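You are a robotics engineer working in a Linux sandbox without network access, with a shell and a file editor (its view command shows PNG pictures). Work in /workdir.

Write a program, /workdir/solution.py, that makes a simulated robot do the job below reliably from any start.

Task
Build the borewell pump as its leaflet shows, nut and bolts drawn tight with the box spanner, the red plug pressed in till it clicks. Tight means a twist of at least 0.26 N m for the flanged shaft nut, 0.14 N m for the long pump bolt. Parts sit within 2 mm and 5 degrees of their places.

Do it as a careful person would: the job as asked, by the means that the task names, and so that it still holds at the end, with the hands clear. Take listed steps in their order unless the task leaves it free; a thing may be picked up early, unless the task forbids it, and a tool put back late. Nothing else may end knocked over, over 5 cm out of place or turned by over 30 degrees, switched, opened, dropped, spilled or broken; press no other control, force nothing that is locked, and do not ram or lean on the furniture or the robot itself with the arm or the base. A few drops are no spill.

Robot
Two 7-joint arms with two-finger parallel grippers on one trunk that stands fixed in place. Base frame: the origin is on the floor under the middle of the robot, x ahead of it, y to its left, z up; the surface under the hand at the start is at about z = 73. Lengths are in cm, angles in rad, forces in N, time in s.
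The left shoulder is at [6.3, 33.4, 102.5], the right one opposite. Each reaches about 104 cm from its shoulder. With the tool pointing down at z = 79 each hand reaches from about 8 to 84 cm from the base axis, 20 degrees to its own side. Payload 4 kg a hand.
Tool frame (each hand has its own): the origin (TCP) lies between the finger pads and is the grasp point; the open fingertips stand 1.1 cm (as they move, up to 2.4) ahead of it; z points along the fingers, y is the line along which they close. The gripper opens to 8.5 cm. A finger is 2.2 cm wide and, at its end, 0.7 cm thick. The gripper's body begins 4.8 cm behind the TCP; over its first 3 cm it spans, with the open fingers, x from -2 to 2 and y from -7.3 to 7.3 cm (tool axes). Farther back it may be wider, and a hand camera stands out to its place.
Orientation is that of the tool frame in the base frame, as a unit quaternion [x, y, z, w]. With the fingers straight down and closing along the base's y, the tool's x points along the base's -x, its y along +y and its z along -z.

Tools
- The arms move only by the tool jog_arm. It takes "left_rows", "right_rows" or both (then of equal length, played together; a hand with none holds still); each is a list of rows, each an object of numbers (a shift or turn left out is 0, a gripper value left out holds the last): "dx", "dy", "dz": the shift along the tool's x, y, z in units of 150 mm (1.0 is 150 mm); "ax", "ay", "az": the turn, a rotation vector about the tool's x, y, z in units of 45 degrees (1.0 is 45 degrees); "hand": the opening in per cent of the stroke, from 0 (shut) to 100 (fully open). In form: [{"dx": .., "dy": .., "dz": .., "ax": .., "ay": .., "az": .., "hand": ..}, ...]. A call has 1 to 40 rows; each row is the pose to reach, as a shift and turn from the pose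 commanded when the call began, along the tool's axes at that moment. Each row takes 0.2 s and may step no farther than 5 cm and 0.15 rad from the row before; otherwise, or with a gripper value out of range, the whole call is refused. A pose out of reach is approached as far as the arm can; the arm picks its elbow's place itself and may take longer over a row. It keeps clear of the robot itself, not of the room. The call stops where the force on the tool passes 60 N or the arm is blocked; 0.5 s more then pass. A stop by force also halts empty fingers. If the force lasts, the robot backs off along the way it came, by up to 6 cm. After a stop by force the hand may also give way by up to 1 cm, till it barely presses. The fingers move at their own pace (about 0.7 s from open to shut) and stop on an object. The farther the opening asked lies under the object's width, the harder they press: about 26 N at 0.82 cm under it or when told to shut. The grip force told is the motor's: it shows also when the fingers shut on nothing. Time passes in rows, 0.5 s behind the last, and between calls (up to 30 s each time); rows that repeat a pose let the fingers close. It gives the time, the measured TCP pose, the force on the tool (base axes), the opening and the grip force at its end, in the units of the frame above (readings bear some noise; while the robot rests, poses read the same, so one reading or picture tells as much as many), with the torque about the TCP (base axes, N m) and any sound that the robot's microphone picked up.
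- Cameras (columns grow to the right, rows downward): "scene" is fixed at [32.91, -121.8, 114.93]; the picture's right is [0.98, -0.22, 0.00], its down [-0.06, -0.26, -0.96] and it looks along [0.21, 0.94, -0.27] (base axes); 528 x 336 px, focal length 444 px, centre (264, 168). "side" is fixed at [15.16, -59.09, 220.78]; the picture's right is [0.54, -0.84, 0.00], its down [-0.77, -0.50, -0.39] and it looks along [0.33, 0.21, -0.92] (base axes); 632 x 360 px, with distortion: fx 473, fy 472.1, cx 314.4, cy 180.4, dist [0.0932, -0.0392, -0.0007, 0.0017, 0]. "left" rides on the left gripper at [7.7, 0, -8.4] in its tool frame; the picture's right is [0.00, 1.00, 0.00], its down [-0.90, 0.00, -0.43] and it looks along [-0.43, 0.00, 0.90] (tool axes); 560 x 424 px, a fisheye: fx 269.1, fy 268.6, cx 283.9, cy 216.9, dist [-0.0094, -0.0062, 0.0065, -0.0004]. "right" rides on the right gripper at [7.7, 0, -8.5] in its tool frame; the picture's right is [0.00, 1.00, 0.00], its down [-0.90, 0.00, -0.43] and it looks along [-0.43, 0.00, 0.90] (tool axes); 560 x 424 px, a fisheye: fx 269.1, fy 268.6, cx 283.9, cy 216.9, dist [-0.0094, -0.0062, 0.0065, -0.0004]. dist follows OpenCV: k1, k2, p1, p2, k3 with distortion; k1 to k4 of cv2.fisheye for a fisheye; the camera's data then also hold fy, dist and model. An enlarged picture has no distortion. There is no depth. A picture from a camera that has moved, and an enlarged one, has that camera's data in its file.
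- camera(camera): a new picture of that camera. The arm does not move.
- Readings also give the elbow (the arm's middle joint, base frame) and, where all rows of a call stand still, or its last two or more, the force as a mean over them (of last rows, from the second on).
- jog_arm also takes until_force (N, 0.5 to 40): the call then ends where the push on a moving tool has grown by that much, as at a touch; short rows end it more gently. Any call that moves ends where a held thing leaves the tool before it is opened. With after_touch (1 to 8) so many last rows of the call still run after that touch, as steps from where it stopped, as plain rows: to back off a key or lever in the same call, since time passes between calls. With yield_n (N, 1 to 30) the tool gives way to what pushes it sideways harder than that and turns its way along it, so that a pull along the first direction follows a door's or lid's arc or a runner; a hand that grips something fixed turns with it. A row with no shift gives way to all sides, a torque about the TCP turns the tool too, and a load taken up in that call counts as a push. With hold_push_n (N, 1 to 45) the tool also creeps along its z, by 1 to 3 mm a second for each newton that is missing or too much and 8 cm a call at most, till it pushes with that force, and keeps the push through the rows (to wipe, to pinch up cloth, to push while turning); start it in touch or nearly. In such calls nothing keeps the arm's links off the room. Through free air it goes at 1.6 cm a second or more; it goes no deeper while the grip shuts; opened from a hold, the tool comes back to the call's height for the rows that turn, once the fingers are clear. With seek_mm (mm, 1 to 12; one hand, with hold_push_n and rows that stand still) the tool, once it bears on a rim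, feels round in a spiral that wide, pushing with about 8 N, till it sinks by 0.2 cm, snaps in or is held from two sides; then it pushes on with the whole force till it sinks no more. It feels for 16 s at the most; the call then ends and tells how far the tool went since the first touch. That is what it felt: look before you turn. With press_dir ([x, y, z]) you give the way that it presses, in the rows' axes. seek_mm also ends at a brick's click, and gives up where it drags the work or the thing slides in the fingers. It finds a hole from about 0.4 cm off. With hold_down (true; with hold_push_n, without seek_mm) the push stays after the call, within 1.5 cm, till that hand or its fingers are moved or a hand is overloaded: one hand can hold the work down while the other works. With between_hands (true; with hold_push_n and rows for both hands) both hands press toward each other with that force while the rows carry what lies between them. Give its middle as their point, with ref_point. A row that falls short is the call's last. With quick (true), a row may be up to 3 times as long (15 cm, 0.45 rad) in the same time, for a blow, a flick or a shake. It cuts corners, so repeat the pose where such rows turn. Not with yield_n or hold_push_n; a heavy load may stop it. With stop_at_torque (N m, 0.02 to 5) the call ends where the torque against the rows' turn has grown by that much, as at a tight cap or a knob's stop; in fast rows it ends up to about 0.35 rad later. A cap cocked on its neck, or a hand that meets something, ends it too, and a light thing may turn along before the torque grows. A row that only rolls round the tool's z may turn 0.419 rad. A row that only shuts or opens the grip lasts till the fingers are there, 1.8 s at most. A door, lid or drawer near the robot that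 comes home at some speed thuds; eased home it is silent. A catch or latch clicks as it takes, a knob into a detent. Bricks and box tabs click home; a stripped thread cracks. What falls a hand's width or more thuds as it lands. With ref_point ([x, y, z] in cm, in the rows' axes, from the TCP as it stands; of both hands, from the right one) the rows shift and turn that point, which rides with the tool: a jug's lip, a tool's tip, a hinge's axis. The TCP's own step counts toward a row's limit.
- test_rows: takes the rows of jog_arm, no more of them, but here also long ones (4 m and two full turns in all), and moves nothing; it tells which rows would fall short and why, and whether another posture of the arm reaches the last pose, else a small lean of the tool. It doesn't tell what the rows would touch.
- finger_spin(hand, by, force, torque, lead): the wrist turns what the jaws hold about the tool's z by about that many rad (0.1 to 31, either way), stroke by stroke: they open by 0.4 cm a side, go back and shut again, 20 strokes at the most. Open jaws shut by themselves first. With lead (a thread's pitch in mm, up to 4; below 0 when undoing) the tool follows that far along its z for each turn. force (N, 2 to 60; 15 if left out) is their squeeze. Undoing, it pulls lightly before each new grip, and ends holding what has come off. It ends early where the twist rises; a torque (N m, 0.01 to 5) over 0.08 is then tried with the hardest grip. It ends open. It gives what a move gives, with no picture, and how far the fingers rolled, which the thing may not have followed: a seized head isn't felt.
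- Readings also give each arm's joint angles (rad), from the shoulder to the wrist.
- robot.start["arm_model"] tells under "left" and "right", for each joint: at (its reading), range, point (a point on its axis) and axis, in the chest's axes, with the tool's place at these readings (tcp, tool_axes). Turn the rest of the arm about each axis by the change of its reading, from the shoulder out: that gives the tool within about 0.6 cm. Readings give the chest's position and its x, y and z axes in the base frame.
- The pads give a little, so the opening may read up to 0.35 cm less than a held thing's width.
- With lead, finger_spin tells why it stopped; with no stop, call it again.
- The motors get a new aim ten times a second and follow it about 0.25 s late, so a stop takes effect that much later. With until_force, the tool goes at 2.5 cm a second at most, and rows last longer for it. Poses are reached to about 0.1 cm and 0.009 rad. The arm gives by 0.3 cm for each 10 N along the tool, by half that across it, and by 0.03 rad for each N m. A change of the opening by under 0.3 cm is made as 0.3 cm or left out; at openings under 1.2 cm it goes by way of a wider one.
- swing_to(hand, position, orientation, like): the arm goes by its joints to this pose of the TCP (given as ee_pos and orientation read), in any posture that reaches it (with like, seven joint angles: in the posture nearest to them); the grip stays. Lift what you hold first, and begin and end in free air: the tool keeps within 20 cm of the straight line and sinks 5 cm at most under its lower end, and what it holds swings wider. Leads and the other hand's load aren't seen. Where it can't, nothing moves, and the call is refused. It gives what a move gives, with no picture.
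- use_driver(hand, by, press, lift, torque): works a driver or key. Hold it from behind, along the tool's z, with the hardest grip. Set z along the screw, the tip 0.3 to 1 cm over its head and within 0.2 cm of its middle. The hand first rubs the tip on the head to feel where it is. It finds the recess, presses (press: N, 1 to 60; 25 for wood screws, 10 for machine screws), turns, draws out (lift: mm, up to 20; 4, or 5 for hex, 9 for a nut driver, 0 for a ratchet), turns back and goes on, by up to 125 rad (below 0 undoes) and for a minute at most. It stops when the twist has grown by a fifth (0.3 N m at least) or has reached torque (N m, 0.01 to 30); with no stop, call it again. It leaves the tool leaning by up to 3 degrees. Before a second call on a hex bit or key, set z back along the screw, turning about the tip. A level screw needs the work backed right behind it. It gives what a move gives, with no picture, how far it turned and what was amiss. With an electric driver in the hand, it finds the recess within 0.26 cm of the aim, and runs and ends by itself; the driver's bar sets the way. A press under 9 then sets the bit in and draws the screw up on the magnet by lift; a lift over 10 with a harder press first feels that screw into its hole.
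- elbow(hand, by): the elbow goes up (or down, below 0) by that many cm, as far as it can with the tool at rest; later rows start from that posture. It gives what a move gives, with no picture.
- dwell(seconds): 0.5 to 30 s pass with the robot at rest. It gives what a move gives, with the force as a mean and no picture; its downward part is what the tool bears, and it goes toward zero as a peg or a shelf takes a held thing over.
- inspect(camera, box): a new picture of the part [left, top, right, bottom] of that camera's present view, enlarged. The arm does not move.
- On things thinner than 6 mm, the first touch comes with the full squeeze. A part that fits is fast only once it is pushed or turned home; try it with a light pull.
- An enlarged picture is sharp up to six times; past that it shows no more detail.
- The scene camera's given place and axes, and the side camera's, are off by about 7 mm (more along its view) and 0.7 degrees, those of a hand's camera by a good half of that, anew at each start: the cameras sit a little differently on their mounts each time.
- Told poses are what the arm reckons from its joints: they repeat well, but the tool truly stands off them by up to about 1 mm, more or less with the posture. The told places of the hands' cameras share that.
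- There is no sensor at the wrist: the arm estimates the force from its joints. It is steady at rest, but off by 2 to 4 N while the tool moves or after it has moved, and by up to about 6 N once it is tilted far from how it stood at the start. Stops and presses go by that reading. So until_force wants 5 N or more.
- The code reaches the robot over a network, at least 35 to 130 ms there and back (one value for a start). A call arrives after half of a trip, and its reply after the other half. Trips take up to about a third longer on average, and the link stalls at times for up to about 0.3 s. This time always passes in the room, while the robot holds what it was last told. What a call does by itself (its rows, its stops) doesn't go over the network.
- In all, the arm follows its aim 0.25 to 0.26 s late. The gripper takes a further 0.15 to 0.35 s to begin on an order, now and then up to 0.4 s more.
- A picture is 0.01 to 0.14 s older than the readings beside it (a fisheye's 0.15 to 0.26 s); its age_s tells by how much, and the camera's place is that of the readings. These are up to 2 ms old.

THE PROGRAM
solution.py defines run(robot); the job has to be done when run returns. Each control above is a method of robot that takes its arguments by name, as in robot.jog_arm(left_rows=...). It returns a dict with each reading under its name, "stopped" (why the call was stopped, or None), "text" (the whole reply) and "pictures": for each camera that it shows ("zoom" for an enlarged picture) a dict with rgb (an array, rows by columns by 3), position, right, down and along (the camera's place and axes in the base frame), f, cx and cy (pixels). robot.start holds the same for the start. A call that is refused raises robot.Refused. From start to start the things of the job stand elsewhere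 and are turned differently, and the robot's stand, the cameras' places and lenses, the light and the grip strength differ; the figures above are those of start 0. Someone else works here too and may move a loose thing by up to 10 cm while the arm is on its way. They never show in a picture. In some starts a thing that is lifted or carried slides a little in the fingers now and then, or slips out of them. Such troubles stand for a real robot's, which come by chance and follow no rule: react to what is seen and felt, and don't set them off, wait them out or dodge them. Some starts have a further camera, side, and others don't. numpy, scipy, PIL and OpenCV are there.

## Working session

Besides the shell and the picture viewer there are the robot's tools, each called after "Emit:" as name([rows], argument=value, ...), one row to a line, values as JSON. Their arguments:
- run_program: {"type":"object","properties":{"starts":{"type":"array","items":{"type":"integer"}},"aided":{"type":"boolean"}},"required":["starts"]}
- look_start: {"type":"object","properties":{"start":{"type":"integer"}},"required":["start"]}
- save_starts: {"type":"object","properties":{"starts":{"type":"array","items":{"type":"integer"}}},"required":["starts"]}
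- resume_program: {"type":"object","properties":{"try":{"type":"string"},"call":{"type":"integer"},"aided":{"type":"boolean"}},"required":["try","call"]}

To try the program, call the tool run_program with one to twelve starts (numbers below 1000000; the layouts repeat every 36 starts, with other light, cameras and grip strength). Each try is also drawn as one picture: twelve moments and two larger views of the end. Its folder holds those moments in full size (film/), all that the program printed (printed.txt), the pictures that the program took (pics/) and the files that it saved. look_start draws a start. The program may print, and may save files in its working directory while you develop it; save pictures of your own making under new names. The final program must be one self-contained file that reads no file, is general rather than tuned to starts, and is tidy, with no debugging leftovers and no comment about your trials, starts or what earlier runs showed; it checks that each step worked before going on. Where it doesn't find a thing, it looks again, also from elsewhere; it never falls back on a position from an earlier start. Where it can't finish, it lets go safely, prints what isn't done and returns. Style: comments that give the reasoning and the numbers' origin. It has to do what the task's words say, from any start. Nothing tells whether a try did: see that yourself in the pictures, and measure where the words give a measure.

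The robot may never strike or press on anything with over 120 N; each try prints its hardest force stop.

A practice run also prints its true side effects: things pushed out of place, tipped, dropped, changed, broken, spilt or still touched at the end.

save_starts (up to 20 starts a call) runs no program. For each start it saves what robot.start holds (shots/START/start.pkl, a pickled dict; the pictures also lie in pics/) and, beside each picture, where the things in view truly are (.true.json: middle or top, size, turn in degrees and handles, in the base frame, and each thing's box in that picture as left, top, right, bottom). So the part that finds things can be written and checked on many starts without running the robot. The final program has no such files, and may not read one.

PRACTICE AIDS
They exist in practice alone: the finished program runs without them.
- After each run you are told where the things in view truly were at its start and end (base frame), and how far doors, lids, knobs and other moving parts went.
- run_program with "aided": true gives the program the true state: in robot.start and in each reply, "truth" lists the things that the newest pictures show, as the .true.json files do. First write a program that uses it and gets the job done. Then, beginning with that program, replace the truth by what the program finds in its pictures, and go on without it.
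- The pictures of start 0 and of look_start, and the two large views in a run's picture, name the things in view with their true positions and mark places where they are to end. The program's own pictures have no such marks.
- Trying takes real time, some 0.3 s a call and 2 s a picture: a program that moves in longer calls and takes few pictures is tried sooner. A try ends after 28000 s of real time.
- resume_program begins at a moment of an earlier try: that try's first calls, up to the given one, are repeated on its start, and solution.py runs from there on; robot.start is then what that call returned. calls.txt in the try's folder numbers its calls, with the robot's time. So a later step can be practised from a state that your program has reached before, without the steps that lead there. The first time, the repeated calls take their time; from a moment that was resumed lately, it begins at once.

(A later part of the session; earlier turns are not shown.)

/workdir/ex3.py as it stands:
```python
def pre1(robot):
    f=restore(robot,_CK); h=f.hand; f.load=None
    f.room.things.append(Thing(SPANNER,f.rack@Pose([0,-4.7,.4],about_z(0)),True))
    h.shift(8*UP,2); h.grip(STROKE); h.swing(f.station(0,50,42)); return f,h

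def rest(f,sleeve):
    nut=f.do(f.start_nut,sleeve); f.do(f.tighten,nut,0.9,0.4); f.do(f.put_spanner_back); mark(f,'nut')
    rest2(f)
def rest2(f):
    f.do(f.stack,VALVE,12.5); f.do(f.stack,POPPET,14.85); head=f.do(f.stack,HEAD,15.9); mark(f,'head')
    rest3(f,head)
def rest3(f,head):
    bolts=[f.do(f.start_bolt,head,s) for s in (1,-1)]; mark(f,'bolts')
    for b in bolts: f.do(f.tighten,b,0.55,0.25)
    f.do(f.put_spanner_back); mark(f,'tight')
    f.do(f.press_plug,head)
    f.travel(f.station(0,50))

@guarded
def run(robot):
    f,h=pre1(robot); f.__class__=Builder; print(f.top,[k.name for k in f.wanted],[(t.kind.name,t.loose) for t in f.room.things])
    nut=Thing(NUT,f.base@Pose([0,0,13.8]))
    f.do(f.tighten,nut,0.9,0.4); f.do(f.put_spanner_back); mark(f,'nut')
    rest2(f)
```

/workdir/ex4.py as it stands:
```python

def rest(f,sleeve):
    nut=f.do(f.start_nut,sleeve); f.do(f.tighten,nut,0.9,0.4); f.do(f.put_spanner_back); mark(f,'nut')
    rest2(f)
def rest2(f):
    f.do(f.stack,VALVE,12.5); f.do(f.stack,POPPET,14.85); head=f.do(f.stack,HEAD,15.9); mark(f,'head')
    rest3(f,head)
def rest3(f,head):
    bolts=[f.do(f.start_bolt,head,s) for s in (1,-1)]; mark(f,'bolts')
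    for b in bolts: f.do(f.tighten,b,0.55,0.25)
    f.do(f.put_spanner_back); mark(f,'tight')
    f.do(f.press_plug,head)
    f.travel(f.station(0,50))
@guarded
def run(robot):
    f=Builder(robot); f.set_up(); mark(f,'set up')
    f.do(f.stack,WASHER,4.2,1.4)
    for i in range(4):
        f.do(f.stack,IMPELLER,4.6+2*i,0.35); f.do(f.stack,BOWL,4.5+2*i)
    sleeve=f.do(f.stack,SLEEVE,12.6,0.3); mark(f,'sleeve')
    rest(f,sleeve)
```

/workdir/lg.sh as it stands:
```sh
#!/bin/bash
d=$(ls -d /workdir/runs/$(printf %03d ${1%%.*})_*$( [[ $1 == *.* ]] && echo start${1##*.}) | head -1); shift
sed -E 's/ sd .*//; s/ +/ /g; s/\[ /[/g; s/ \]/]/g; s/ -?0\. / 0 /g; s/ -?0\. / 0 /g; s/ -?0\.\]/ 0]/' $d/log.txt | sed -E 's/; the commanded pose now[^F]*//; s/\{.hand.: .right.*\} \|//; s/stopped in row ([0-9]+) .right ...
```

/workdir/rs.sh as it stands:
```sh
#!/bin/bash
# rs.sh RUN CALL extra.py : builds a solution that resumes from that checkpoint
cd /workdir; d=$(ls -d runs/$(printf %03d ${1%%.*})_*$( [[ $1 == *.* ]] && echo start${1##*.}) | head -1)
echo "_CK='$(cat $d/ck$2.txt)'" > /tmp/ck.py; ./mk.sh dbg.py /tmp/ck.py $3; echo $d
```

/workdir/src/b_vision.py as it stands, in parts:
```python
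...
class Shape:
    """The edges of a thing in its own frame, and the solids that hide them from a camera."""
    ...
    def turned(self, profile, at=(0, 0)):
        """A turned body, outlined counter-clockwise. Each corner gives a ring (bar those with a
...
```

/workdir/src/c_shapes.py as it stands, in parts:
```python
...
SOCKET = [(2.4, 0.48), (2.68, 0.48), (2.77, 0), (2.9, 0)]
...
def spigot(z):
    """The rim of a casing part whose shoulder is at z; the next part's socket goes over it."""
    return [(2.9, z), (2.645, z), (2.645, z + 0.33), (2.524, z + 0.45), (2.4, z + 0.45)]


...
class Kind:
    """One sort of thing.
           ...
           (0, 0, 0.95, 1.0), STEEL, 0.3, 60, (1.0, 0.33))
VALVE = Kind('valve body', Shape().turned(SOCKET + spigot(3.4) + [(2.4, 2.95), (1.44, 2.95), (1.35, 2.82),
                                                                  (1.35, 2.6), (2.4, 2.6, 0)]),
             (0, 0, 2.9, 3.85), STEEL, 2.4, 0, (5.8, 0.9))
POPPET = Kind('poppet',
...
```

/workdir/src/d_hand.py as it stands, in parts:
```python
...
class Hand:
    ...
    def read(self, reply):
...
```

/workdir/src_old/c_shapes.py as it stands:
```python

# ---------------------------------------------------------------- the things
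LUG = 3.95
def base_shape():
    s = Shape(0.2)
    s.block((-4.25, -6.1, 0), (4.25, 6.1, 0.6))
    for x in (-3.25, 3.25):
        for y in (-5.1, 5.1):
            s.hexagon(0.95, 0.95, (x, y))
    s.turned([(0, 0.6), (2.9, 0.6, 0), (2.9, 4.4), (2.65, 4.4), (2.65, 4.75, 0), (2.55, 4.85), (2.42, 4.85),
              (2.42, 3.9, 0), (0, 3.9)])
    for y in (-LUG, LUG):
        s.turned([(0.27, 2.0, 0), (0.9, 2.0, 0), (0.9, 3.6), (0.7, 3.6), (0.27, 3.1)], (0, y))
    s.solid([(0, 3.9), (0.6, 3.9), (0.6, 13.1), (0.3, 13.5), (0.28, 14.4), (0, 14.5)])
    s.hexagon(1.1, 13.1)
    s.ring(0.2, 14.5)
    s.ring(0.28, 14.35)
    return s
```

```bash
cd /workdir && cat src/h_fitter.py
```

```text
# ---------------------------------------------------------------- finding, fetching and placing

SEEN = 0.4  # Fits that score less than this are not trusted: true ones reach 0.55 to 0.8.
HOVER = 6.0  # The hand looks at a thing from this far over its grasp.
# Where the camera goes for a round of pictures, as bearing (degrees) and distance from the shoulder.
STATIONS = ((0, 48), (22, 66), (45, 45), (-10, 32), (-38, 52), (-20, 68), (3, 68))
EASY = 60 * DEG  # Turned so far from straight out, a leaning hand keeps the wrist clear of its limits.


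class Fitter:
    """The right arm at work; only it reaches over the pump with the fingers down."""

    def __init__(self, robot):
        self.robot, self.hand, self.room = robot, Hand(robot, 'right'), Room()
        self.load = None  # What the fingers hold, with its pose in the tool frame.
        self.wanted = [VALVE, *[BOWL] * 4, HEAD, *[IMPELLER] * 4, POPPET, PLUG, WASHER, SLEEVE, NUT]
        self.pump = base_shape()  # Grows with each part that is fitted.
        self.top = STUD
        self.base = self.rack = None

    # ------------------------------------------------------------ moving about

    def body(self, pose, points):
        """The given points of the tool, and the underside of the forearm, at this pose."""
        wrist = pose.p - WRIST * pose.R[:, 2]
        line = wrist + np.outer(np.arange(0, FOREARM, 1.2), unit(self.hand.shoulder - wrist))
        across = unit(np.cross(self.hand.shoulder - wrist, UP))
        return np.vstack([pose(points)] + [line + 4 * side * across - 5.5 * UP for side in (-1, 0, 1)])

    def route(self, start, goal, opening, load):
        """Poses from start to goal that keep 1.5 cm from everything, and pass over the tallest
        loose part anywhere, since these may have been moved. None if the arm cannot get there."""
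        points = hand_skin(opening)
        if load is not None:
            points = np.vstack([points, load.pose(outline((*load.kind.bulk[:2], load.kind.radius)))])
        tops = self.room.heights(1.5, HEAD.height + 1.2)
        line = [start] + self.hand.glide(start, goal, 2.0)
        need = np.array([pose.p[2] + self.room.shortfall(tops, self.body(pose, points)) for pose in line])
        if load is None:
            need = np.maximum(need, [pose.p[2] for pose in line])
        else:  # A load stays as low as it may, so that it has not far to fall.
            need = np.maximum(need, min(start.p[2], goal.p[2]))
        need = np.maximum(need, np.maximum(np.r_[need[1:], 0], np.r_[0, need[:-1]]))
        need[0], need[-1] = max(need[0], start.p[2]), max(need[-1], goal.p[2])
        need = np.minimum(np.maximum.accumulate(need), np.maximum.accumulate(need[::-1])[::-1])
        stops = [start] + [pose.moved((z - pose.p[2]) * UP) for pose, z in zip(line, need)] + [goal]
        if any(self.hand.bend(pose) is None for pose in stops[1:]):
            return None
        # The repeated poses at both ends let the lagging arm finish rising before it sets off.
        return [pose for a, b in zip(stops, stops[1:])
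                for pose in self.hand.glide(a, b, 2.5) + [b] * (a is start or b is stops[-2])]

    def travel(self, goal, opening=None):
        widest = max(self.hand.width, opening or 0)
        poses = self.route(self.hand.pose, goal, widest, self.load)
        if poses is None:
            raise Trouble('there is no clear way for the hand')
        if not self.carry(poses, opening):
            raise Trouble(f'the arm was held up on its way ({self.hand.reply["stopped"]})')

    def carry(self, poses, opening=None, **options):
        """Plays the poses, and notices when the jaws close in on where the load was."""
        arrived = self.hand.follow(poses, opening, **options)
        if self.load is not None and (self.hand.said('left the tool') or self.hand.width < self.load.kind.width - 0.5):
            self.load = None
            self.room.things.append(self.taken)  # The first place to look for it is where it came from.
            raise Slipped('it slipped out of the fingers')
        return arrived

    def ease(self, goal, step=0.3, **options):
        return self.carry(self.hand.glide(self.hand.pose, goal, step), **options)

    def station(self, bearing, distance, height=35.0):
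        eye = self.hand.shoulder + distance * level(bearing * DEG)
        return self.hand.aimed(np.r_[eye[:2], self.room.table + height], bearing * DEG + EASY)

    def tour(self):
        views = []
        for station in STATIONS:
            self.travel(self.station(*station), STROKE)
            views.append(self.hand.look())
        return views

    # ------------------------------------------------------------ finding things

    def set_up(self):
        """Parks the left arm, finds what is fixed to the table and sets the camera by the base."""
        left = Hand(self.robot, 'left')
        left.move(Pose(left.shoulder + [36, 9, 10], left.pose.R), 4)
        self.hand.swing(self.station(0, 50, 42))
        views = self.tour()
        survey = Survey(views, self.room.table)
        self.room.things = [survey.fixture(kind) for kind in (BASE, LEAFLET)]
        self.base = calibrate(self.hand, self.room.things[0].pose, self.travel)
        self.room.table = self.base.p[2]
        for view in views:
            view.cam = view.told @ self.hand.fix
        survey = Survey(views, self.room.table)
        self.room.things = [Thing(BASE, self.base), survey.fixture(LEAFLET)]
        for thing in self.room.things:
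            survey.claim(thing)
        rack = survey.fixture(RACK)
        handles = survey.sightings(SPANNER, lift=0.4, least=0.1)
        survey.claim(rack)
        tray = survey.fixture(TRAY)
        washers = survey.sightings(WASHER, lift=1.5)
        if not handles or not washers:
            raise Trouble('the spanner or the washer is nowhere to be seen')
        # Rack and tray look alike from both ends; the spanner and the washer tell which is which.
        for thing, mark, end in ((rack, handles[0], -1), (tray, washers[0], 1)):
            if thing.pose.inv()(mark.p)[1] * end < 0:
                thing.pose = thing.pose @ Pose([0, 0, 0], about_z(math.pi))
        self.rack = rack.pose
        self.room.things += [rack, tray, Thing(SPANNER, handles[0], True), Thing(WASHER, washers[0], True),
                             Thing(NUT, tray.pose @ Pose([0, -2.5, 1.2]), True)]
        self.room.things += [Thing(BOLT, rack.pose @ Pose([0, y, 0.4]), True) for y in (1.7, 6.2)]
        self.take_stock(survey)

    def take_stock(self, survey, refuted=()):
        """Finds the parts that lie on the table, bar at places where a close look has found none."""
        self.room.things = [thing for thing in self.room.things
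                            if not (thing.loose and thing.pose.p[2] < self.room.table + 0.2)]
        for thing in self.room.things:
            survey.claim(thing)
        for kind in dict.fromkeys(self.wanted):
            missing = self.wanted.count(kind) - len(self.spare(kind))
            wrong = [thing.pose.p for thing in refuted if thing.kind is kind]
            found = survey.sightings(kind, missing + len(wrong)) if missing else []
            found = [pose for pose in found if all(np.linalg.norm(pose.p - p) > 1 for p in wrong)]
            for pose in found[:missing]:
                self.room.things.append(Thing(kind, pose, True))
                survey.claim(self.room.things[-1])

    def spare(self, kind):
        return [thing for thing in self.room.things if thing.kind is kind and thing.loose]

    def examine(self, thing):
        """Measures a thing from close by; False if it is not there."""
        kind, pose = thing.kind, thing.pose
        view = self.hand.look(pose([0, 0, kind.face]), max(kind.bulk[:2]) + kind.radius + 1.5)
        view.screen = RACK.shape, self.rack
        turns = np.arange(-30, 30, 10) * DEG if kind.period else [0]
        fit = locate(view, kind.shape, [pose @ Pose([0, 0, 0], about_z(turn)) for turn in turns], 1.2,
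                     leeway([0.3, 0.3, 0.1], [0, 0, 8 if kind.period else 0]), len(turns))
        if fit.score > SEEN:  # One picture tells depth poorly, but the height that it stands at is known.
            ray = fit.pose([0, 0, kind.face]) - view.cam.p
            thing.pose = fit.pose.moved(ray * (pose.p[2] - fit.pose.p[2]) / ray[2])
        return fit.score > SEEN

    # ------------------------------------------------------------ taking things

    def grasp_at(self, thing, heading, lean):
        """The tool pose whose pads take the thing, their lowest corners at its `floor` height."""
        R = swing_onto(UP, thing.pose.R[:, 2]) @ hand_axes(heading, lean)
        back = np.clip(1.3 * math.sin(lean), -0.65, 0.65)  # Leaning pads hold more of a low wall near their lower edge.
        point = thing.pose([0, 0, thing.kind.floor + (1.1 - abs(back)) * abs(math.sin(lean))])
        return Pose(point - R @ [-back, 0, fingertip(thing.kind.width)], R)

    def awkward(self, pose):
        """A cost for the arm's posture at a pose; infinite out of reach."""
        bend = self.hand.bend(pose)
        if bend is None:
            return math.inf
        turn = self.hand.heading(pose) - self.hand.bearing(pose.p)
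        return abs(turn - EASY) + 5 * max(0.4 - bend, 0) + 10 * max(abs(turn) - 95 * DEG, 0)

    def delivery(self, held, target, period):
        """The easiest tool pose that brings a held thing to its target, or to one that looks the same."""
        poses = [target @ Pose([0, 0, 0], about_z(turn)) @ held.inv()
                 for turn in np.arange(0, 2 * math.pi - 0.01, period or 5 * DEG)]
        return min(poses, key=self.awkward)

    def plan_grasp(self, thing, leans, target):
        """The best clear grasp from which the thing can be brought to the target, and the opening."""
        kind = thing.kind
        opening = kind.width + 1.6
        points = np.vstack([hand_skin(opening), hand_skin(kind.width)])
        maps = [self.room.heights(margin, -0.6, thing) for margin in (0.15, 0.5, 1.0, 2.0)]
        bearing = self.hand.bearing(thing.pose.p)
        if kind in (NUT, BOLT, SPANNER):  # The pads go on two flats.
            headings = thing.pose.yaw + np.arange(0, 6.2, kind.period)
        else:
            headings = bearing + np.arange(-90, 91, 10) * DEG
        plans = []
        for rank, lean in enumerate(leans):
            for heading in headings:
                grasp = self.grasp_at(thing, heading, lean * DEG)
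                cost = self.awkward(grasp) + self.awkward(grasp.moved(HOVER * UP))
                if cost < math.inf:
                    tight = sum(self.room.shortfall(tops, self.body(grasp, points)) > 0 for tops in maps)
                    if tight < len(maps):
                        plans.append((cost / 2 + 0.5 * rank + 0.4 * tight ** 2, grasp))
        if kind is HEAD:
            plans = [(cost + self.awkward(self.delivery(grasp.inv() @ thing.pose, target, kind.period)), grasp)
                     for cost, grasp in plans]
        for _, grasp in sorted(plans, key=lambda plan: plan[0]):
            load = Thing(kind, grasp.inv() @ thing.pose)
            above = self.delivery(load.pose, target, kind.period)
            if self.route(grasp, above, opening, load) and self.route(self.hand.pose, grasp.moved(HOVER * UP), STROKE, None):
                return grasp, opening
        raise Trouble(f'the {kind.name} cannot be reached')

    def fetch(self, kind, leans, target):
        """Finds a part of this kind and takes hold of it."""
        hand, refuted = self.hand, []
        for attempt in range(6):
            spare = self.spare(kind)
            if not spare:
                self.take_stock(Survey(self.tour(), self.room.table), refuted)
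                continue
            thing = min(spare, key=lambda thing: np.linalg.norm(thing.pose.p - hand.shoulder))
            grasp, opening = self.plan_grasp(thing, leans, target)
            self.travel(grasp.moved(HOVER * UP), opening)
            if not self.examine(thing):
                self.room.things.remove(thing)
                refuted.append(thing)
                self.take_stock(Survey(self.tour(), self.room.table), refuted)
                continue
            grasp, opening = self.plan_grasp(thing, leans, target)
            self.travel(grasp.moved(HOVER * UP), opening)
            if hand.move(grasp, 0.5, until_force=10) and abs(hand.grip(max(kind.width - 0.9, 0)) - kind.width) < 0.3:
                pose = hand.pose.inv() @ thing.pose
                self.load = Thing(kind, pose.moved(-pose([0, 0, kind.floor]) * [0, 1, 0]))  # The jaws centre it.
                self.room.things.remove(thing)
                self.taken = thing
                return
            hand.grip(opening)
            hand.shift(HOVER * UP)
        raise Trouble(f'the {kind.name} could not be found and taken')

    # ------------------------------------------------------------ putting things in their places

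    def sight(self, over, shape, pose, turns=None):
        """Holds the load just short of the tool pose `over`, and measures it and a mark of the
        given shape in one picture, so that the camera's own errors drop out. Gives the mark's
        pose; its turn is measured too if `turns` to try (in degrees) are given."""
        hand, load, kind = self.hand, self.load, self.load.kind
        back = (max(kind.radius, 1) + 1.2) * level(hand.heading(over))
        self.travel(over.moved(-back))
        view = hand.look((hand.pose @ load.pose)([0, 0, kind.height / 4]) + 0.3 * back,
                         max(kind.bulk[:2]) + kind.radius + 2 + kind.height / 5)
        held = hand.pose @ load.pose
        pivot = held([0, 0, kind.floor + 0.5])
        # It may have slid down between the pads, or, if it is long, swung about them.
        guesses = [held.moved(-slid * UP) for slid in (1.05, 0.7, 0, 0.35, -0.35)]
        if kind in (BOLT, SPANNER):
            guesses = [held.turned(spin(hand.pose.R[:, 1] * swing * DEG), pivot) for swing in np.arange(-5, 5.1, 0.5)]
        spread = leeway([0.4, 0.1, 0.3], [2, 5, 5 if kind.period else 0], about_z(hand.heading(hand.pose)), pivot - held.p)
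        fit = locate(view, TUBE if kind is SPANNER else kind.shape, guesses, 0.6, spread, 3)
        if fit.score < SEEN:
            raise Trouble(f'the {kind.name} does not show in the fingers')
        load.pose = hand.pose.inv() @ fit.pose
        view.screen = kind.shape, fit.pose
        guesses = [pose @ Pose([0, 0, 0], about_z(turn * DEG)) for turn in turns or [0]]
        return locate(view, shape, guesses, 0.3, leeway([0.1, 0.1, 0.06], [0, 0, 5 if turns else 0]), len(guesses)).pose

    def upright(self, target, period):
        """The tool pose that puts the load at the target, with the least turn about its axis
        that makes the two agree but for multiples of `period`."""
        pose = self.hand.pose @ self.load.pose
        turn = (target.inv() @ Pose(pose.p, swing_onto(pose.R[:, 2], UP) @ pose.R)).yaw
        if period:
            turn -= wrap(turn, period)
        return target @ Pose([0, 0, 0], about_z(turn)) @ self.load.pose.inv()

    def lower(self, goal, force=10):
        """Brings the load over its goal and down, till it touches; gives how far it is short."""
        load = self.load.pose
        self.ease(goal.moved(((self.hand.pose @ load).p[2] - (goal @ load).p[2]) * UP), 1.0)
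        self.ease(goal, until_force=force)
        return (self.hand.measured @ load).p[2] - (goal @ load).p[2]

    def let_go(self, place, loose=False):
        """Opens the jaws round the load, which now stands at this place."""
        kind, self.load = self.load.kind, None
        self.hand.grip(kind.width + (0.5 if kind is WASHER else 1.0))
        self.room.things.append(Thing(kind, place, loose))
        return self.room.things[-1]
```

```bash
cd /workdir && cat src/i_build.py; cat dev.py; cat ov.py
```

```text
# ---------------------------------------------------------------- the steps of the leaflet

WRENCH = 125 * DEG  # The spanner's stroke begins with the hand turned so far, where the arm has reach to spare.


class Builder(Fitter):
    tip_error = 0.0

    def check(self, kind, target):
        """Measures a part on the pump from a slant, where its height shows as a shift."""
        hand = self.hand
        heading = hand.bearing(target.p) + EASY
        middle = target([0, 0, kind.face])
        self.travel(hand.aimed(middle + 17 * UP - 10 * level(heading), heading, 30 * DEG))
        view = hand.look(middle, max(kind.bulk[:2]) + max(kind.radius, 2.5) + 1.5)
        view.screen = kind.shape, target
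        pump = locate(view, self.pump, [self.base], 0.3, leeway(0.1, 0)).pose
        target = target.moved(pump.p - self.base.p)
        view.screen = self.pump, pump
        fit = locate(view, kind.shape, [target.moved(high * UP) for high in (0.8, 0, 0.4)], 0.1,
                     leeway([0.05, 0.05, 0.2], [1.5, 1.5, 3 if kind.period else 0]), 3)
        return fit

    def bring(self, kind, place, leans, mark=None, turns=None):
        """Fetches a part and holds it beside its place; gives that place as the camera has it."""
        above = Pose([*place.p[:2], self.base.p[2] + self.top + 0.8], place.R)
        if self.load is None:
            self.fetch(kind, leans, above)
        shape, pose = (mark.kind.shape, mark.pose) if mark else (self.pump, self.base)
        over = self.delivery(self.load.pose, above, 0 if kind in (NUT, BOLT) else kind.period)
        return self.sight(over, shape, pose, turns) @ pose.inv() @ place

    def fitted(self, thing):
        seat = thing.pose.p[2] - self.base.p[2]
        self.wanted.remove(thing.kind)
        self.pump.stacked(thing.kind.shape, seat)
        self.top = max(self.top, seat + thing.kind.height)
        return thing

    def stack(self, kind, seat, drop=0.1, leans=(30, 35, 40, 45, 50)):
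        """Fits a part whose underside belongs `seat` over the table; it is let go `drop` above that."""
        place = self.base @ Pose([0, 0, seat])
        for attempt in range(4):
            short = self.lower(self.upright(self.bring(kind, place, leans).moved(drop * UP), kind.period))
            print('   short %.2f' % short, self.hand.force)
            if short < 0.2:
                thing = self.let_go(place)
                self.check(kind, place)
                return self.fitted(thing)
        raise Trouble(f'the {kind.name} does not go down')

    def run_down(self, start, seat):
        """Turns what the jaws hold down its thread, of 1 mm pitch, till it is snug."""
        hand = self.hand
        for _ in range(10):
            reply = hand.read(self.robot.finger_spin(hand=hand.side, by=31, lead=1.0, torque=0.05))
            hand.pose = hand.measured
            print('   z', hand.pose.p, hand.joints[6])
            if 'twist' in reply['text']:
                return
        raise Trouble('the thread does not take')

    def start_nut(self, sleeve):
        place = self.base @ Pose([0, 0, 13.8])
        seen = self.bring(NUT, place, (0,), sleeve)
        print('   short %.2f' % self.lower(self.upright(seen.moved((STUD - 0.3 - 13.8) * UP), 0), 8))
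        self.run_down(0, 0)
        self.load = None
        self.room.things.append(Thing(NUT, place))
        return self.fitted(self.room.things[-1])

    def start_bolt(self, head, side):
        hand = self.hand
        place = head.pose @ Pose([0, side * LUG, 2.6 - SHANK])
        seen = self.bring(BOLT, place, (20, 25, 30, 35), head, (-2, 0, 2))
        print('   short %.2f' % self.lower(self.upright(seen.moved(0.8 * UP), 0), 8), hand.force)
        bolt = self.let_go(hand.pose @ self.load.pose)
        print('   bolt', self.base.inv()(bolt.pose.p))
        hand.move(self.grasp_at(Thing(BOLT, Pose(bolt.pose.p, about_z(bolt.pose.yaw))), hand.heading(hand.pose), 0), 1.0)
        hand.look(bolt.pose([0, 0, 16]), 5)
        self.run_down(0, 0)
        hand.look(bolt.pose([0, 0, 16]), 5)
        bolt.pose = place
        return bolt

    def take_spanner(self):
        if self.load is None:
            self.fetch(SPANNER, (-20, -25), self.base @ Pose([0, 0, self.top + 0.8]))
            self.home = self.hand.pose @ self.load.pose

    def do(self, step, *args):
        for _ in range(5):
            try:
                return step(*args)
            except Slipped as trouble:
                print('SLIP', self.taken.kind.name, self.hand.pose.p - self.taken.pose.p)
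                self.hand.look()
        raise Trouble('it keeps slipping')

    def put_spanner_back(self):
        self.take_spanner()
        home = self.rack @ Pose([0, -4.7, 0.4], about_z(self.home.yaw - self.rack.yaw))
        rack = self.sight(home.moved(4.8 * UP) @ self.load.pose.inv(), RACK.shape, self.rack)
        print('   short %.2f' % self.lower(self.upright((rack @ self.rack.inv() @ home).moved(0.15 * UP), math.pi)))
        self.let_go(home, True)

    def engage(self, thing):
        """Sets the spanner's socket on a hexagon head; False if it rides on top of it."""
        hand, kind = self.hand, thing.kind
        flats = Pose([0, 0, 0], about_z(30 * DEG))  # The socket's flats face along the handle.
        for _ in range(2):  # The first look may call for a turn of the hand; then it looks again.
            above = Pose([*thing.pose.p[:2], self.base.p[2] + self.top + 0.7], thing.pose.R) @ flats
            over = min((above @ Pose([0, 0, 0], about_z(turn * DEG)) @ self.load.pose.inv() for turn in range(0, 360, 60)),
                       key=lambda pose: abs(hand.heading(pose) - hand.bearing(pose.p) - WRENCH))
            seen = self.sight(over, kind.shape, thing.pose, range(-30, 30, 10))
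            turn, thing.pose = wrap(seen.yaw - thing.pose.yaw, kind.period), Pose(thing.pose.p, seen.R)
            if abs(turn) < 8 * DEG:
                break
        # The tip's place is least sure along the line of sight; earlier touches tell how far it is off.
        ray = hand.pose.R @ (self.load.pose.p - hand.mount.p)
        seen = seen.moved(-self.tip_error * ray / ray[2])
        start = self.upright(seen.moved((kind.height + 0.2) * UP) @ flats, kind.period)
        self.lower(start)
        # Rocked to and fro under a light push, it slides down its chamfer from 2 mm off.
        self.carry([start.turned(about_z(8 * DEG * math.sin(i * math.pi / 4)), seen.p) for i in range(21)],
                   hold_push_n=7, press_dir=(-UP @ start.R).tolist())
        sunk = start.p[2] - hand.pose.p[2] - 0.2
        print('   sunk %.2f' % sunk)
        self.tip_error = np.clip(self.tip_error + 0.8 * (sunk - (0.88 if sunk > 0.5 else 0.12)), -0.4, 0.4)
        self.ease(hand.pose.moved(0.25 * UP))
        return sunk > 0.5

    def wrench(self, torque, least):
        """One stroke of the spanner, as far as the arm reaches; True if the twist held it up."""
        hand = self.hand
        start, axis = hand.pose, (hand.pose @ self.load.pose).p
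        turned, stalled = 0, -math.inf
        for _ in range(5):
            stroke = [start.turned(about_z(-turn * DEG), axis) for turn in np.arange(turned + 4, 100, 4)]
            stroke = list(itertools.takewhile(hand.bend, stroke))
            if not stroke:
                break
            self.carry(stroke, stop_at_torque=torque)
            held, twist = hand.said('torque grew'), hand.torque[2]
            reached = -hand.measured.beyond(start)[5] / DEG
            turned = reached - 12  # So far back the jaws and the socket's play unwind.
            self.ease(start.turned(about_z(-turned * DEG), axis))
            print('   reached %.1f twist %.2f' % (reached, twist - hand.torque[2]), held)
            if not held:
                break
            # A stop may be noise. It is true if it comes again at the same place, with a twist that lasts.
            if reached < stalled + 6 and twist - hand.torque[2] > least:
                return True
            stalled = reached
        return False

    def tighten(self, thing, torque, least):
        self.take_spanner()
        for attempt in range(10):
            tight = self.engage(thing) and self.wrench(torque, least)
            self.ease(self.hand.pose.moved(1.2 * UP))
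            if tight:
                return
        raise Trouble(f'the {thing.kind.name} does not come tight')

    def press_plug(self, head):
        hand = self.hand
        place = head.pose @ Pose([0, 0, 4.2 - 0.65])
        print('   short %.2f' % self.lower(self.upright(self.bring(PLUG, place, (30, 35, 40, 45, 50), head), 0)), hand.force)
        self.let_go(place)
        self.check(PLUG, place)
        finger = Pose(place([0, 0, PLUG.height + fingertip(0) + 1.0]), hand_axes(hand.bearing(place.p) + EASY, 0))
        self.travel(finger.moved(2 * UP), 0)
        hand.move(finger, 0.5)
        for force in (10, 20, 30, 40):
            hand.move(finger.moved(-2.5 * UP), 0.1, until_force=force)
            print('   press', force, hand.measured.p[2] - finger.p[2] + 1, hand.force)
            hand.move(finger, 0.5)
        self.check(PLUG, place)
import pickle, glob, json, sys, os, time
import numpy as np, cv2
np.set_printoptions(precision=3,suppress=True,linewidth=160)
for f in sorted(glob.glob('/workdir/src/*.py')): exec(compile(open(f).read(),f,'exec'))
def L(f): return pickle.load(open(f+'.pkl','rb'))
def overlay(view,shape,pose,gain=1.0,up=1,col=(0,255,0),im=None):
    if im is None:
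        im=(255*(view.rgb/255.)**(1/gain)).astype(np.uint8)
        im=cv2.resize(im,None,fx=up,fy=up,interpolation=cv2.INTER_CUBIC)
    pts,_=view.edge_points(shape,pose)
    for u,v in (view.project(pose(pts))+0.5)*up-0.5:
        cv2.circle(im,(int(round(u*8)),int(round(v*8))),7,col,-1,cv2.LINE_AA,3)
    return im
def tile(ims,cols,out):
    h=max(i.shape[0] for i in ims); w=max(i.shape[1] for i in ims); R=(len(ims)+cols-1)//cols
    S=np.zeros((h*R,w*cols,3),np.uint8)
    for k,i in enumerate(ims): S[(k//cols)*h:(k//cols)*h+i.shape[0],(k%cols)*w:(k%cols)*w+i.shape[1]]=i
    cv2.imwrite(out,S[...,::-1])
def label(im,t): cv2.putText(im,t,(4,14),0,0.5,(255,255,0),1,cv2.LINE_AA); return im
def P6(x): return Pose(x[:3],spin(x[3:]))
def bundle(pics,build,D,poses,pose_of,pose_sig,fix0=None,fix_sig=(.4,.4,.4,.007,.007,.007),dsig=0.15,fixed=(),tool_sig=(.03,.0005),reach=(0.12,0.08,0.05,0.03,0.02,0.02),tools=None,verbose=True):
    "dims D (dict), object poses (list), pose_of[view]; returns D,poses,fix,views"
    keys=[k for k in D if k not in fixed]; D=dict(D); D0=dict(D); fix=fix0 or Pose([0,0,0])
    nv=len(pics); err=[Pose([0,0,0]) for _ in pics]
    sig=np.r_[fix_sig,np.tile(pose_sig,len(poses)) if np.ndim(pose_sig)==1 else np.ravel(pose_sig),np.tile([tool_sig[0]]*3+[tool_sig[1]]*3,nv),[dsig]*len(keys)]
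    tot=np.zeros(len(sig)); views=[View(p,None,*(tools[i] if tools else ())) for i,p in enumerate(pics)]
    def state(x):
        f=fix@P6(x[:6]); ps=[Pose(p.p+x[6+6*i:9+6*i],spin(x[9+6*i:12+6*i])@p.R) for i,p in enumerate(poses)]
        o=6+6*len(poses); es=[e@P6(x[o+6*i:o+6*i+6]) for i,e in enumerate(err)]
        d=dict(D); d.update({k:D[k]+x[o+6*nv+i] for i,k in enumerate(keys)})
        return f,ps,es,d
    for rc in reach:
        s=build(D); obs=[]
        for i,v in enumerate(views):
            v.cam=v.told@fix@err[i]; pose=poses[pose_of[i]]
            idx=np.nonzero(~s.hides(s.off,pose.inv()(v.cam.p))&v.shows(pose(s.pts)))[0]
            R=max(1.6,rc*v.scale(pose(s.pts[idx].mean(0))))
            uv,n=v.normals(pose,s.pts[idx],s.tan[idx]); m,w=v.match(uv,n,R,max(1.0,round(R/2.5)/2))
            obs.append((idx,uv+n*m[:,None],n,w,R/2.5))
        def res(x,dims=False):
            f,ps,es,d=state(x); pts=build(d).pts if dims else s.pts
            if len(pts)!=len(s.pts): return None
            return np.concatenate([((v.project(ps[pose_of[i]](pts[o[0]]),v.told@f@es[i])-o[1])*o[2]).sum(1) for i,(v,o) in enumerate(zip(views,obs))])
        r0=res(tot*0); Jm=np.zeros((len(r0),len(sig)))
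        for j in range(len(sig)):
            if sig[j]>0:
                for e in (1e-5,-1e-5):
                    x=np.zeros(len(sig)); x[j]=e; r=res(x,j>=len(sig)-len(keys))
                    if r is not None: Jm[:,j]=(r-r0)/e*sig[j]; break
        W=np.concatenate([o[3] for o in obs]); G=np.concatenate([np.full(len(o[3]),o[4]) for o in obs]); st=np.zeros(len(sig))
        for _ in range(5):
            w=W/(1+((r0+Jm@st)/G)**2)/G**2/10
            H=Jm.T@(Jm*w[:,None])+np.eye(len(sig))
            st=np.linalg.solve(H,-Jm.T@(w*r0)-tot)
        tot+=st; fix,poses,err,D=state(st*sig); left=r0+Jm@st
    sd=np.sqrt(np.diag(np.linalg.inv(H)))*sig
    for i,v in enumerate(views): v.cam=v.told@fix@err[i]
    if verbose:
        print('score %.2f'%(W*np.exp(-(left/1.6/G)**2)).mean(),'fix',fix.p,Rotation.from_matrix(fix.R).as_rotvec()/DEG,'sd',sd[:3],sd[3:6]/DEG)
        print({k:round(D[k],3) for k in D}); print('  sd',{k:round(sd[len(sig)-len(keys)+i],3) for i,k in enumerate(keys) if sd[len(sig)-len(keys)+i]>0.015})
    return D,poses,fix,views,err
np.set_printoptions(legacy='1.25')
def rect(view,O,U,V,ur,vr,s=100,gain=1.0,step=0.5):
    u=np.arange(ur[0],ur[1],1/s); v=np.arange(vr[1],vr[0],-1/s)
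    P=np.array(O,float)+u[None,:,None]*np.array(U,float)+v[:,None,None]*np.array(V,float)
    im=cv2.remap(view.rgb,view.project(P).astype(np.float32),None,cv2.INTER_CUBIC)
    if gain!=1: im=(255*(im/255.)**(1/gain)).astype(np.uint8)
    o=im.copy()
    for g in np.arange(np.ceil(ur[0]/step)*step,ur[1],step):
        x=int(round((g-ur[0])*s)); cv2.line(o,(x,0),(x,len(v)),(0,255,255),1)
    for g in np.arange(np.ceil(vr[0]/step)*step,vr[1],step):
        y=int(round((vr[1]-g)*s)); cv2.line(o,(0,y),(len(u),y),(0,255,255),1)
    im=cv2.addWeighted(im,0.75,o,0.25,0)
    for g in np.arange(np.ceil(ur[0]/step/2)*step*2,ur[1],step*2): cv2.putText(im,'%g'%g,(int((g-ur[0])*s)+2,10),0,0.35,(255,0,255),1)
    for g in np.arange(np.ceil(vr[0]/step/2)*step*2,vr[1],step*2): cv2.putText(im,'%g'%g,(2,int((vr[1]-g)*s)-2),0,0.35,(255,0,255),1)
    return im
def ray(view,uv):
    x=(np.array(uv,float)-view.centre)/view.f
    return unit(view.cam.R@np.r_[x,1])
def tri(*obs):
    A=0;b=0
    for v,uv in obs:
        d=ray(v,uv); M=np.eye(3)-np.outer(d,d); A=A+M; b=b+M@v.cam.p
    return np.linalg.solve(A,b)
def onz(v,uv,z):
    d=ray(v,uv); return v.cam.p+d*(z-v.cam.p[2])/d[2]
def LV(f):
    d=pickle.load(open(f if f.endswith('.pkl') else f+'.pkl','rb')); v=View.__new__(View); v.screen=None; v.__dict__.update(d); v.soft={}; v.fields={}
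    for k in ('told','cam','tool'):
        if d[k] is not None: setattr(v,k,Pose(*d[k]))
    return v
def truth(k):
    T={}
    for f in glob.glob('/workdir/shots/%d/pics/*.true.json'%k):
        for t in json.load(open(f))['things']: T[(t['name'],tuple(t['centre']))]=t
    return list(T.values())
def RD(r):
    r=str(r); return glob.glob('/workdir/runs/%03d_*%s'%(int(r.split('.')[0]),r.split('.')[1] if '.' in r else ''))[0]
def VW(r,n): return LV(RD(r)+'/v%04d'%n)
def FT(r,n,name):
    _,p,R,gp,gR=pickle.load(open(RD(r)+'/f%04d_%s.pkl'%(n,name),'rb')); return Pose(p,R),Pose(gp,gR)
def dd(a,b): return (a.beyond(b)/np.repeat([1,DEG],3)).round(2)
import sys,glob,cv2,numpy as np
d=glob.glob('/workdir/runs/%03d_*%s'%(int(sys.argv[1].split('.')[0]),sys.argv[1].split('.')[1] if '.' in sys.argv[1] else ''))[0]
size=int(sys.argv[2]); ims=[]
import pickle,os
fs=sys.argv[3:] or [f[-8:-4] for f in sorted(glob.glob(d+'/o*.jpg'))]
for n in fs:
    raw=n.endswith('r'); n=int(n.rstrip('r')); f=d+'/o%04d.jpg'%n
    im=cv2.imread(f) if os.path.exists(f) and not raw else pickle.load(open(d+'/v%04d.pkl'%n,'rb'))['rgb'][...,::-1].copy()
    im=cv2.resize(im,(size,size*im.shape[0]//im.shape[1]),interpolation=cv2.INTER_AREA); im=cv2.copyMakeBorder(im,0,size-im.shape[0],0,0,0); cv2.putText(im,str(n),(3,14),0,.5,(0,255,255),1); ims.append(im)
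c=min(len(ims),max(1,1260//size)); ims+=[0*ims[0]]*(-len(ims)%c)
cv2.imwrite('/workdir/v/a.png',np.vstack([np.hstack(ims[i:i+c]) for i in range(0,len(ims),c)]))
```

```bash
cd /workdir && python3 - <<'E'
import re
p='src/c_shapes.py'; s=open(p).read()
old=s[s.index("VALVE = Kind("):s.index("             (0, 0, 2.9, 3.85)")]
new="""VALVE = Kind('valve body', Shape().turned(SOCKET + spigot(3.4) + [(2.4, 3.3, 0), (1.48, 3.3), (1.35, 3.17),
                                                                  (1.35, 2.8), (2.4, 2.8, 0)]),
"""
s=s.replace(old,new); open(p,'w').write(s)
for p in('ex3.py','ex4.py'):
    s=open(p).read().replace('14.85','15.2'); open(p,'w').write(s)
E
./rs.sh 19 243 ex3.py
```

```text
1413 solution.py
runs/019_start7
```

Emit:
resume_program(try="019_start7", call=243)

```text
start 7: the program ran to its end; ended at 964 s after 110 calls; force stops 0; side effects: none; picture: runs/035_start7/film.png
truly, at the start (base frame, cm): fibre thrust washer middle [63.7, -3.8, 74.7], turned -90.0 degrees; black stage impeller middle [64.7, 12.1, 74.0], turned 105.0 degrees; cream diffuser bowl middle [60.8, -40.7, 74.2], turned -102.0 degrees; black stage impeller middle [66.9, -17.1, 74.0], turned 158.0 degrees; cream diffuser bowl middle [70.9, -27.1, 74.2], turned 176.0 degrees; black stage impeller middle [51.8, -38.5, 74.0], turned 42.0 degrees; cream diffuser bowl middle [69.4, -40.6, 74.2], turned -176.0 degrees; black stage impeller middle [41.2, -29.0, 74.0], turned -38.0 degrees; cream diffuser bowl middle [51.0, -62.2, 74.2], turned 0.0 degrees; bronze shaft sleeve middle [46.5, -4.6, 73.6], turned 11.0 degrees; grey valve body middle [73.4, -61.7, 74.9], turned -15.0 degrees; blue valve poppet middle [41.8, 3.2, 74.3], turned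 63.0 degrees; brass discharge head middle [49.5, -49.7, 75.1], turned -76.0 degrees; flanged shaft nut middle [63.6, -8.4, 74.7], turned -95.0 degrees; long pump bolt middle [71.8, 4.5, 81.7], turned -90.0 degrees; long pump bolt middle [72.2, 0.4, 81.7], turned -90.0 degrees
truly, at the end (base frame, cm): cream diffuser bowl middle [57.5, -25.0, 80.8], turned -86.0 degrees; cream diffuser bowl middle [57.5, -25.1, 84.8], turned -178.0 degrees; cream diffuser bowl middle [57.5, -25.0, 82.8], turned -161.0 degrees; cream diffuser bowl middle [57.6, -25.0, 78.8], turned 41.0 degrees; bronze shaft sleeve middle [57.5, -25.0, 86.2], turned -24.0 degrees; grey valve body middle [57.5, -25.1, 87.5], turned 15.0 degrees; blue valve poppet middle [57.5, -25.2, 89.6], turned 28.0 degrees; brass discharge head middle [57.5, -25.2, 91.1], turned -89.0 degrees; flanged shaft nut middle [57.5, -25.0, 87.3], turned -22.0 degrees; long pump bolt middle [71.8, 4.5, 81.7], turned -90.0 degrees; long pump bolt middle [57.9, -20.0, 84.2], turned -75.0 degrees; red dust plug middle [36.7, -45.8, 73.9], turned 15.0 degrees; yellow box spanner middle [75.3, -2.6, 77.2], turned -90.0 degrees; borewell pump leaflet middle [89.0, -22.0, 86.3], turned -92.0 degrees
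EXC Trouble('the thread does not take')
```

```bash
cd /workdir && W=260 ./lg.sh 35 . 200
```

```text
resumed, off by [22.375 -2.335 -3.822 0.023 0.024 -1.206]
14.8 ['valve body', 'head', 'poppet', 'plug', 'nut'] [('base', False), ('leaflet', False), ('rack', False), ('tray', False), ('bolt', True), ('bolt', True), ('valve body', True), ('head', True), ('poppet', True), ('plug', True), ('washer', False), ('impeller',
 #250 examine SPANNER 0.67 d [-0. 0.08 -0.12 0 0 0.04]
 #256 sight SPANNER 0.81 d [0.07 0.01 -0.05 0.16 -0.39 0.06]
 #256 sight NUT 0.66 d [-0.02 -0.01 -0.02 0 0 0.07]
 sunk 0.86
 #261 t756 jog_arm {'stop_at_torque': 0.9} | STOP r15 the torque grew by the amount asked; the commanded pose is now the measured one F [-3.5, -0.7, -1.6] T [0.12, -0.49, 0.61] w 1.65
 reached 52.6 twist 0.45 True
 #263 t759 jog_arm {'stop_at_torque': 0.9} | STOP r6 the torque grew by the amount asked; the commanded pose is now the measured one F [-3.6, -2.7, -3.1] T [0.07, -0.6, 0.62] w 1.75
 reached 59.9 twist 0.38 True
 #265 t762 jog_arm {'stop_at_torque': 0.9} | STOP r6 the torque grew by the amount asked; the commanded pose is now the measured one F [-2.8, -2.2, -2.9] T [0.15, -0.46, 0.88] w 1.85
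 reached 65.8 twist 0.66 True
 #270 sight SPANNER 0.79 d [0.01 -0.07 0.04 -0.47 0.75 0.27]
 #270 sight RACK 0.70 d [-0.02 -0.02 0.05 0 0 0]
 #272 t775 jog_arm {'until_force': 10} | STOP r7 force F [-0.9, -0.1, -1.3] T [0.04, -0.37, 0.02] w 1.6
 short 3.86
== nut at call 273 t 776
 #276 examine VALVE 0.63 d [-0.06 0.12 -0.11 0 0 0]
 #280 t793 jog_arm {} | STOP r5 the held thing left the tool; the commanded pose is now the measured one F [-0.6, 0.1, -3.0] T [0.09, -0.29, -0.07] w 4.92
SLIP valve body [-0.871 0.624 8.562]
 #285 examine VALVE 0.63 d [-0.18 -0.22 -0.1 0 0 0]
 #291 sight VALVE 0.68 d [-0.02 -0.04 -0.11 -0.43 0 0]
 #291 sight pump 0.44 d [0.05 0 0.06 0 0 0]
 short -0.08 [-0.6 0.4 -5.5]
 #297 check pump 0.49 d [0.04 -0.02 0.02 0 0 0]
 #297 check VALVE 0.61 d [0.02 0.12 -0.02 -0.11 0.16 0]
 #300 examine POPPET 0.62 d [-0.09 -0.07 -0.04 0 0 0]
 #306 sight POPPET 0.69 d [-0.03 0.01 -0.05 0.56 0.64 0]
 #306 sight pump 0.46 d [0.05 0.08 -0.04 0 0 0]
 short -0.05 [-0.1 1.5 -1.1]
 #312 check pump 0.52 d [0.06 0.1 -0.03 0 0 0]
 #312 check POPPET 0.57 d [-0.02 -0.04 -0.02 0.03 0.08 0]
 #315 examine HEAD 0.74 d [0.08 -0.15 -0.06 0 0 -0.54]
 #321 sight HEAD 0.70 d [-0.01 -0.01 -0.05 0.11 -0.16 0.1]
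 #321 sight pump 0.50 d [0.04 0.05 0.05 0 0 0]
 short -0.00 [-1.1 0.4 -5.6]
 #327 check pump 0.56 d [0.04 -0.05 0.12 0 0 0]
 #327 check HEAD 0.67 d [0.07 0.1 -0.1 -0.11 0.02 0.21]
== head at call 327 t 898
 #330 examine BOLT 0.53 d [0.33 0.32 0 0 0 8.57]
 #336 sight BOLT 0.61 d [-0.36 -1.08 -0.3 -4.12 1.28 -1.47]
 #336 sight HEAD 0.54 d [0.09 0.06 0 0 0 0.27]
 short 0.07 [-1.5 1.9 -0.3]
 bolt [0.067 4.061 3.572]
 #344 t944 finger_spin  fingers rolled: 0.0 strokes: 0 stopped: the jaws are shut, and hold nothing F [-1.5, -1.1, -0.5] T [0.12, -0.34, -0.09] w 0.0
 z [57.62 -20.94 94.99] 0.744
 #345 t947 finger_spin  fingers rolled: 0.0 strokes: 0 stopped: the jaws are shut, and hold nothing F [-1.3, -0.9, -0.6] T [0.08, -0.33, -0.08] w 0.0
 z [57.62 -20.94 94.99] 0.744
 #346 t949 finger_spin  fingers rolled: 0.0 strokes: 0 stopped: the jaws are shut, and hold nothing F [-1.5, -0.9, -0.3] T [0.09, -0.34, -0.08] w 0.0
 z [57.62 -20.94 94.99] 0.744
 #347 t951 finger_spin  fingers rolled: 0.0 strokes: 0 stopped: the jaws are shut, and hold nothing F [-1.4, -0.9, -0.5] T [0.1, -0.33, -0.08] w 0.0
 z [57.62 -20.94 94.99] 0.744
 #348 t953 finger_spin  fingers rolled: 0.0 strokes: 0 stopped: the jaws are shut, and hold nothing F [-1.6, -0.7, -0.5] T [0.06, -0.37, -0.08] w 0.0
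 z [57.62 -20.94 94.99] 0.744
 #349 t955 finger_spin  fingers rolled: 0.0 strokes: 0 stopped: the jaws are shut, and hold nothing F [-1.5, -0.9, -0.6] T [0.08, -0.36, -0.08] w 0.0
 z [57.62 -20.94 94.99] 0.744
 #350 t957 finger_spin  fingers rolled: 0.0 strokes: 0 stopped: the jaws are shut, and hold nothing F [-1.6, -0.7, -0.6] T [0.07, -0.35, -0.09] w 0.0
 z [57.62 -20.94 94.99] 0.744
 #351 t959 finger_spin  fingers rolled: 0.0 strokes: 0 stopped: the jaws are shut, and hold nothing F [-1.5, -0.8, -0.5] T [0.08, -0.34, -0.09] w 0.0
 z [57.62 -20.94 94.99] 0.744
 #352 t962 finger_spin  fingers rolled: 0.0 strokes: 0 stopped: the jaws are shut, and hold nothing F [-1.4, -0.8, -0.6] T [0.06, -0.33, -0.08] w 0.0
 z [57.62 -20.94 94.99] 0.744
 #353 t964 finger_spin  fingers rolled: 0.0 strokes: 0 stopped: the jaws are shut, and hold nothing F [-1.4, -0.8, -0.5] T [0.07, -0.33, -0.09] w 0.0
 z [57.62 -20.94 94.99] 0.744
Traceback (most recent call last):
 File "solution.py", line 1385, in run
 try: fn(_Spy(robot))
 ~~^^^^^^^^^^^^^
 File "solution.py", line 1413, in run
 rest2(f)
 ~~~~~^^^
 File "solution.py", line 1400, in rest2
 rest3(f,head)
 ~~~~~^^^^^^^^
 File "solution.py", line 1402, in rest3
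 bolts=[f.do(f.start_bolt,head,s) for s in (1,-1)]; mark(f,'bolts')
 ~~~~^^^^^^^^^^^^^^^^^^^^^
 File "solution.py", line 1238, in do
 return step(*args)
 File "solution.py", line 1225, in start_bolt
 self.run_down(0, 0)
 ~~~~~~~~~~~~~^^^^^^
 File "solution.py", line 1205, in run_down
 raise Trouble('the thread does not take')
<run_path>.Trouble: the thread does not take
```

View /workdir/runs/035_start7/film.png

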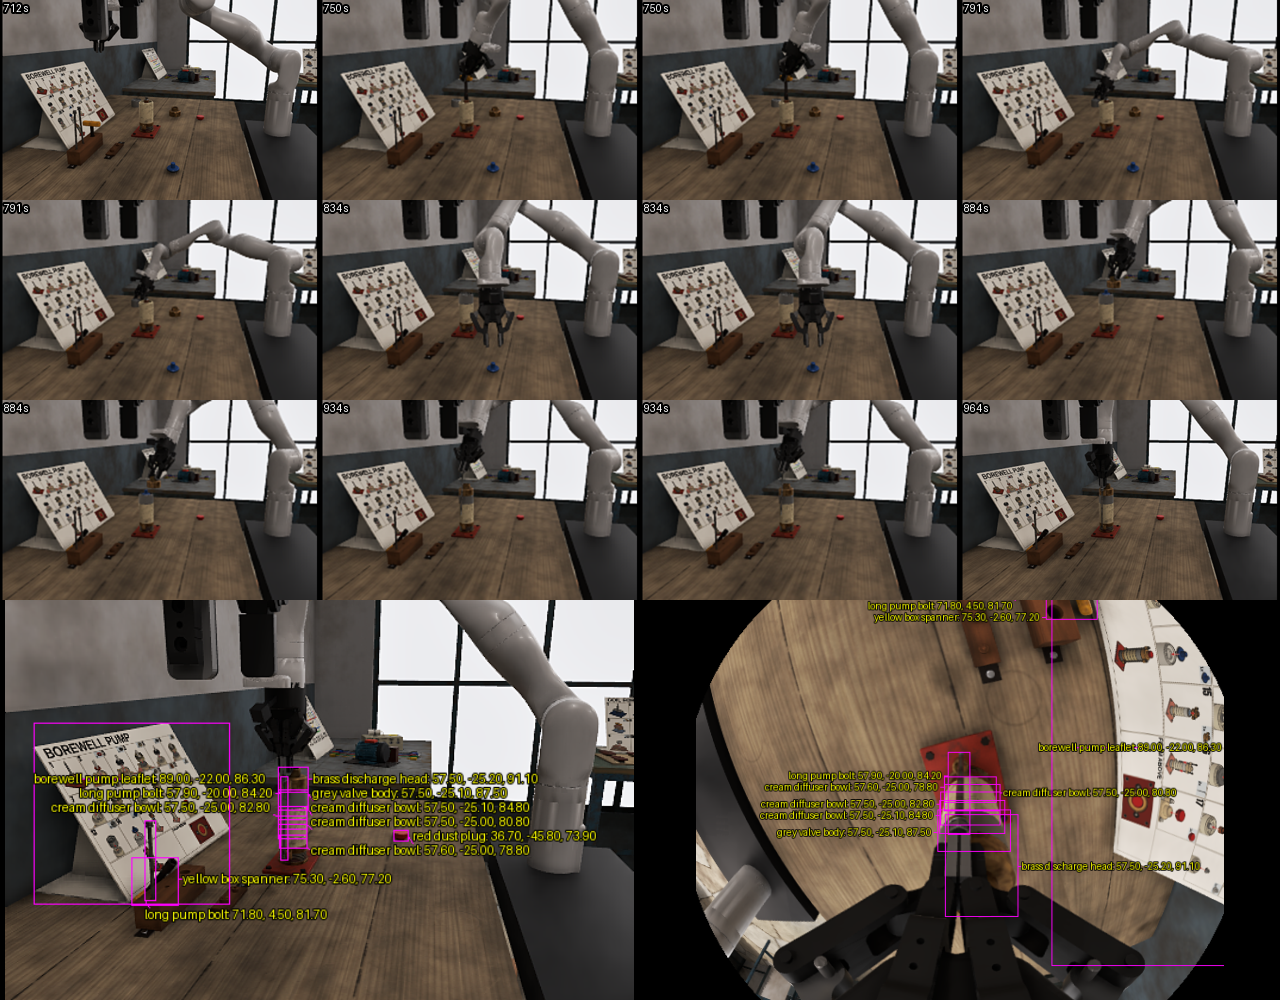

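```bash
cd /workdir && python3 ov.py 35 420 270 330 336 336r 327 312
```

```text
(no output)
```

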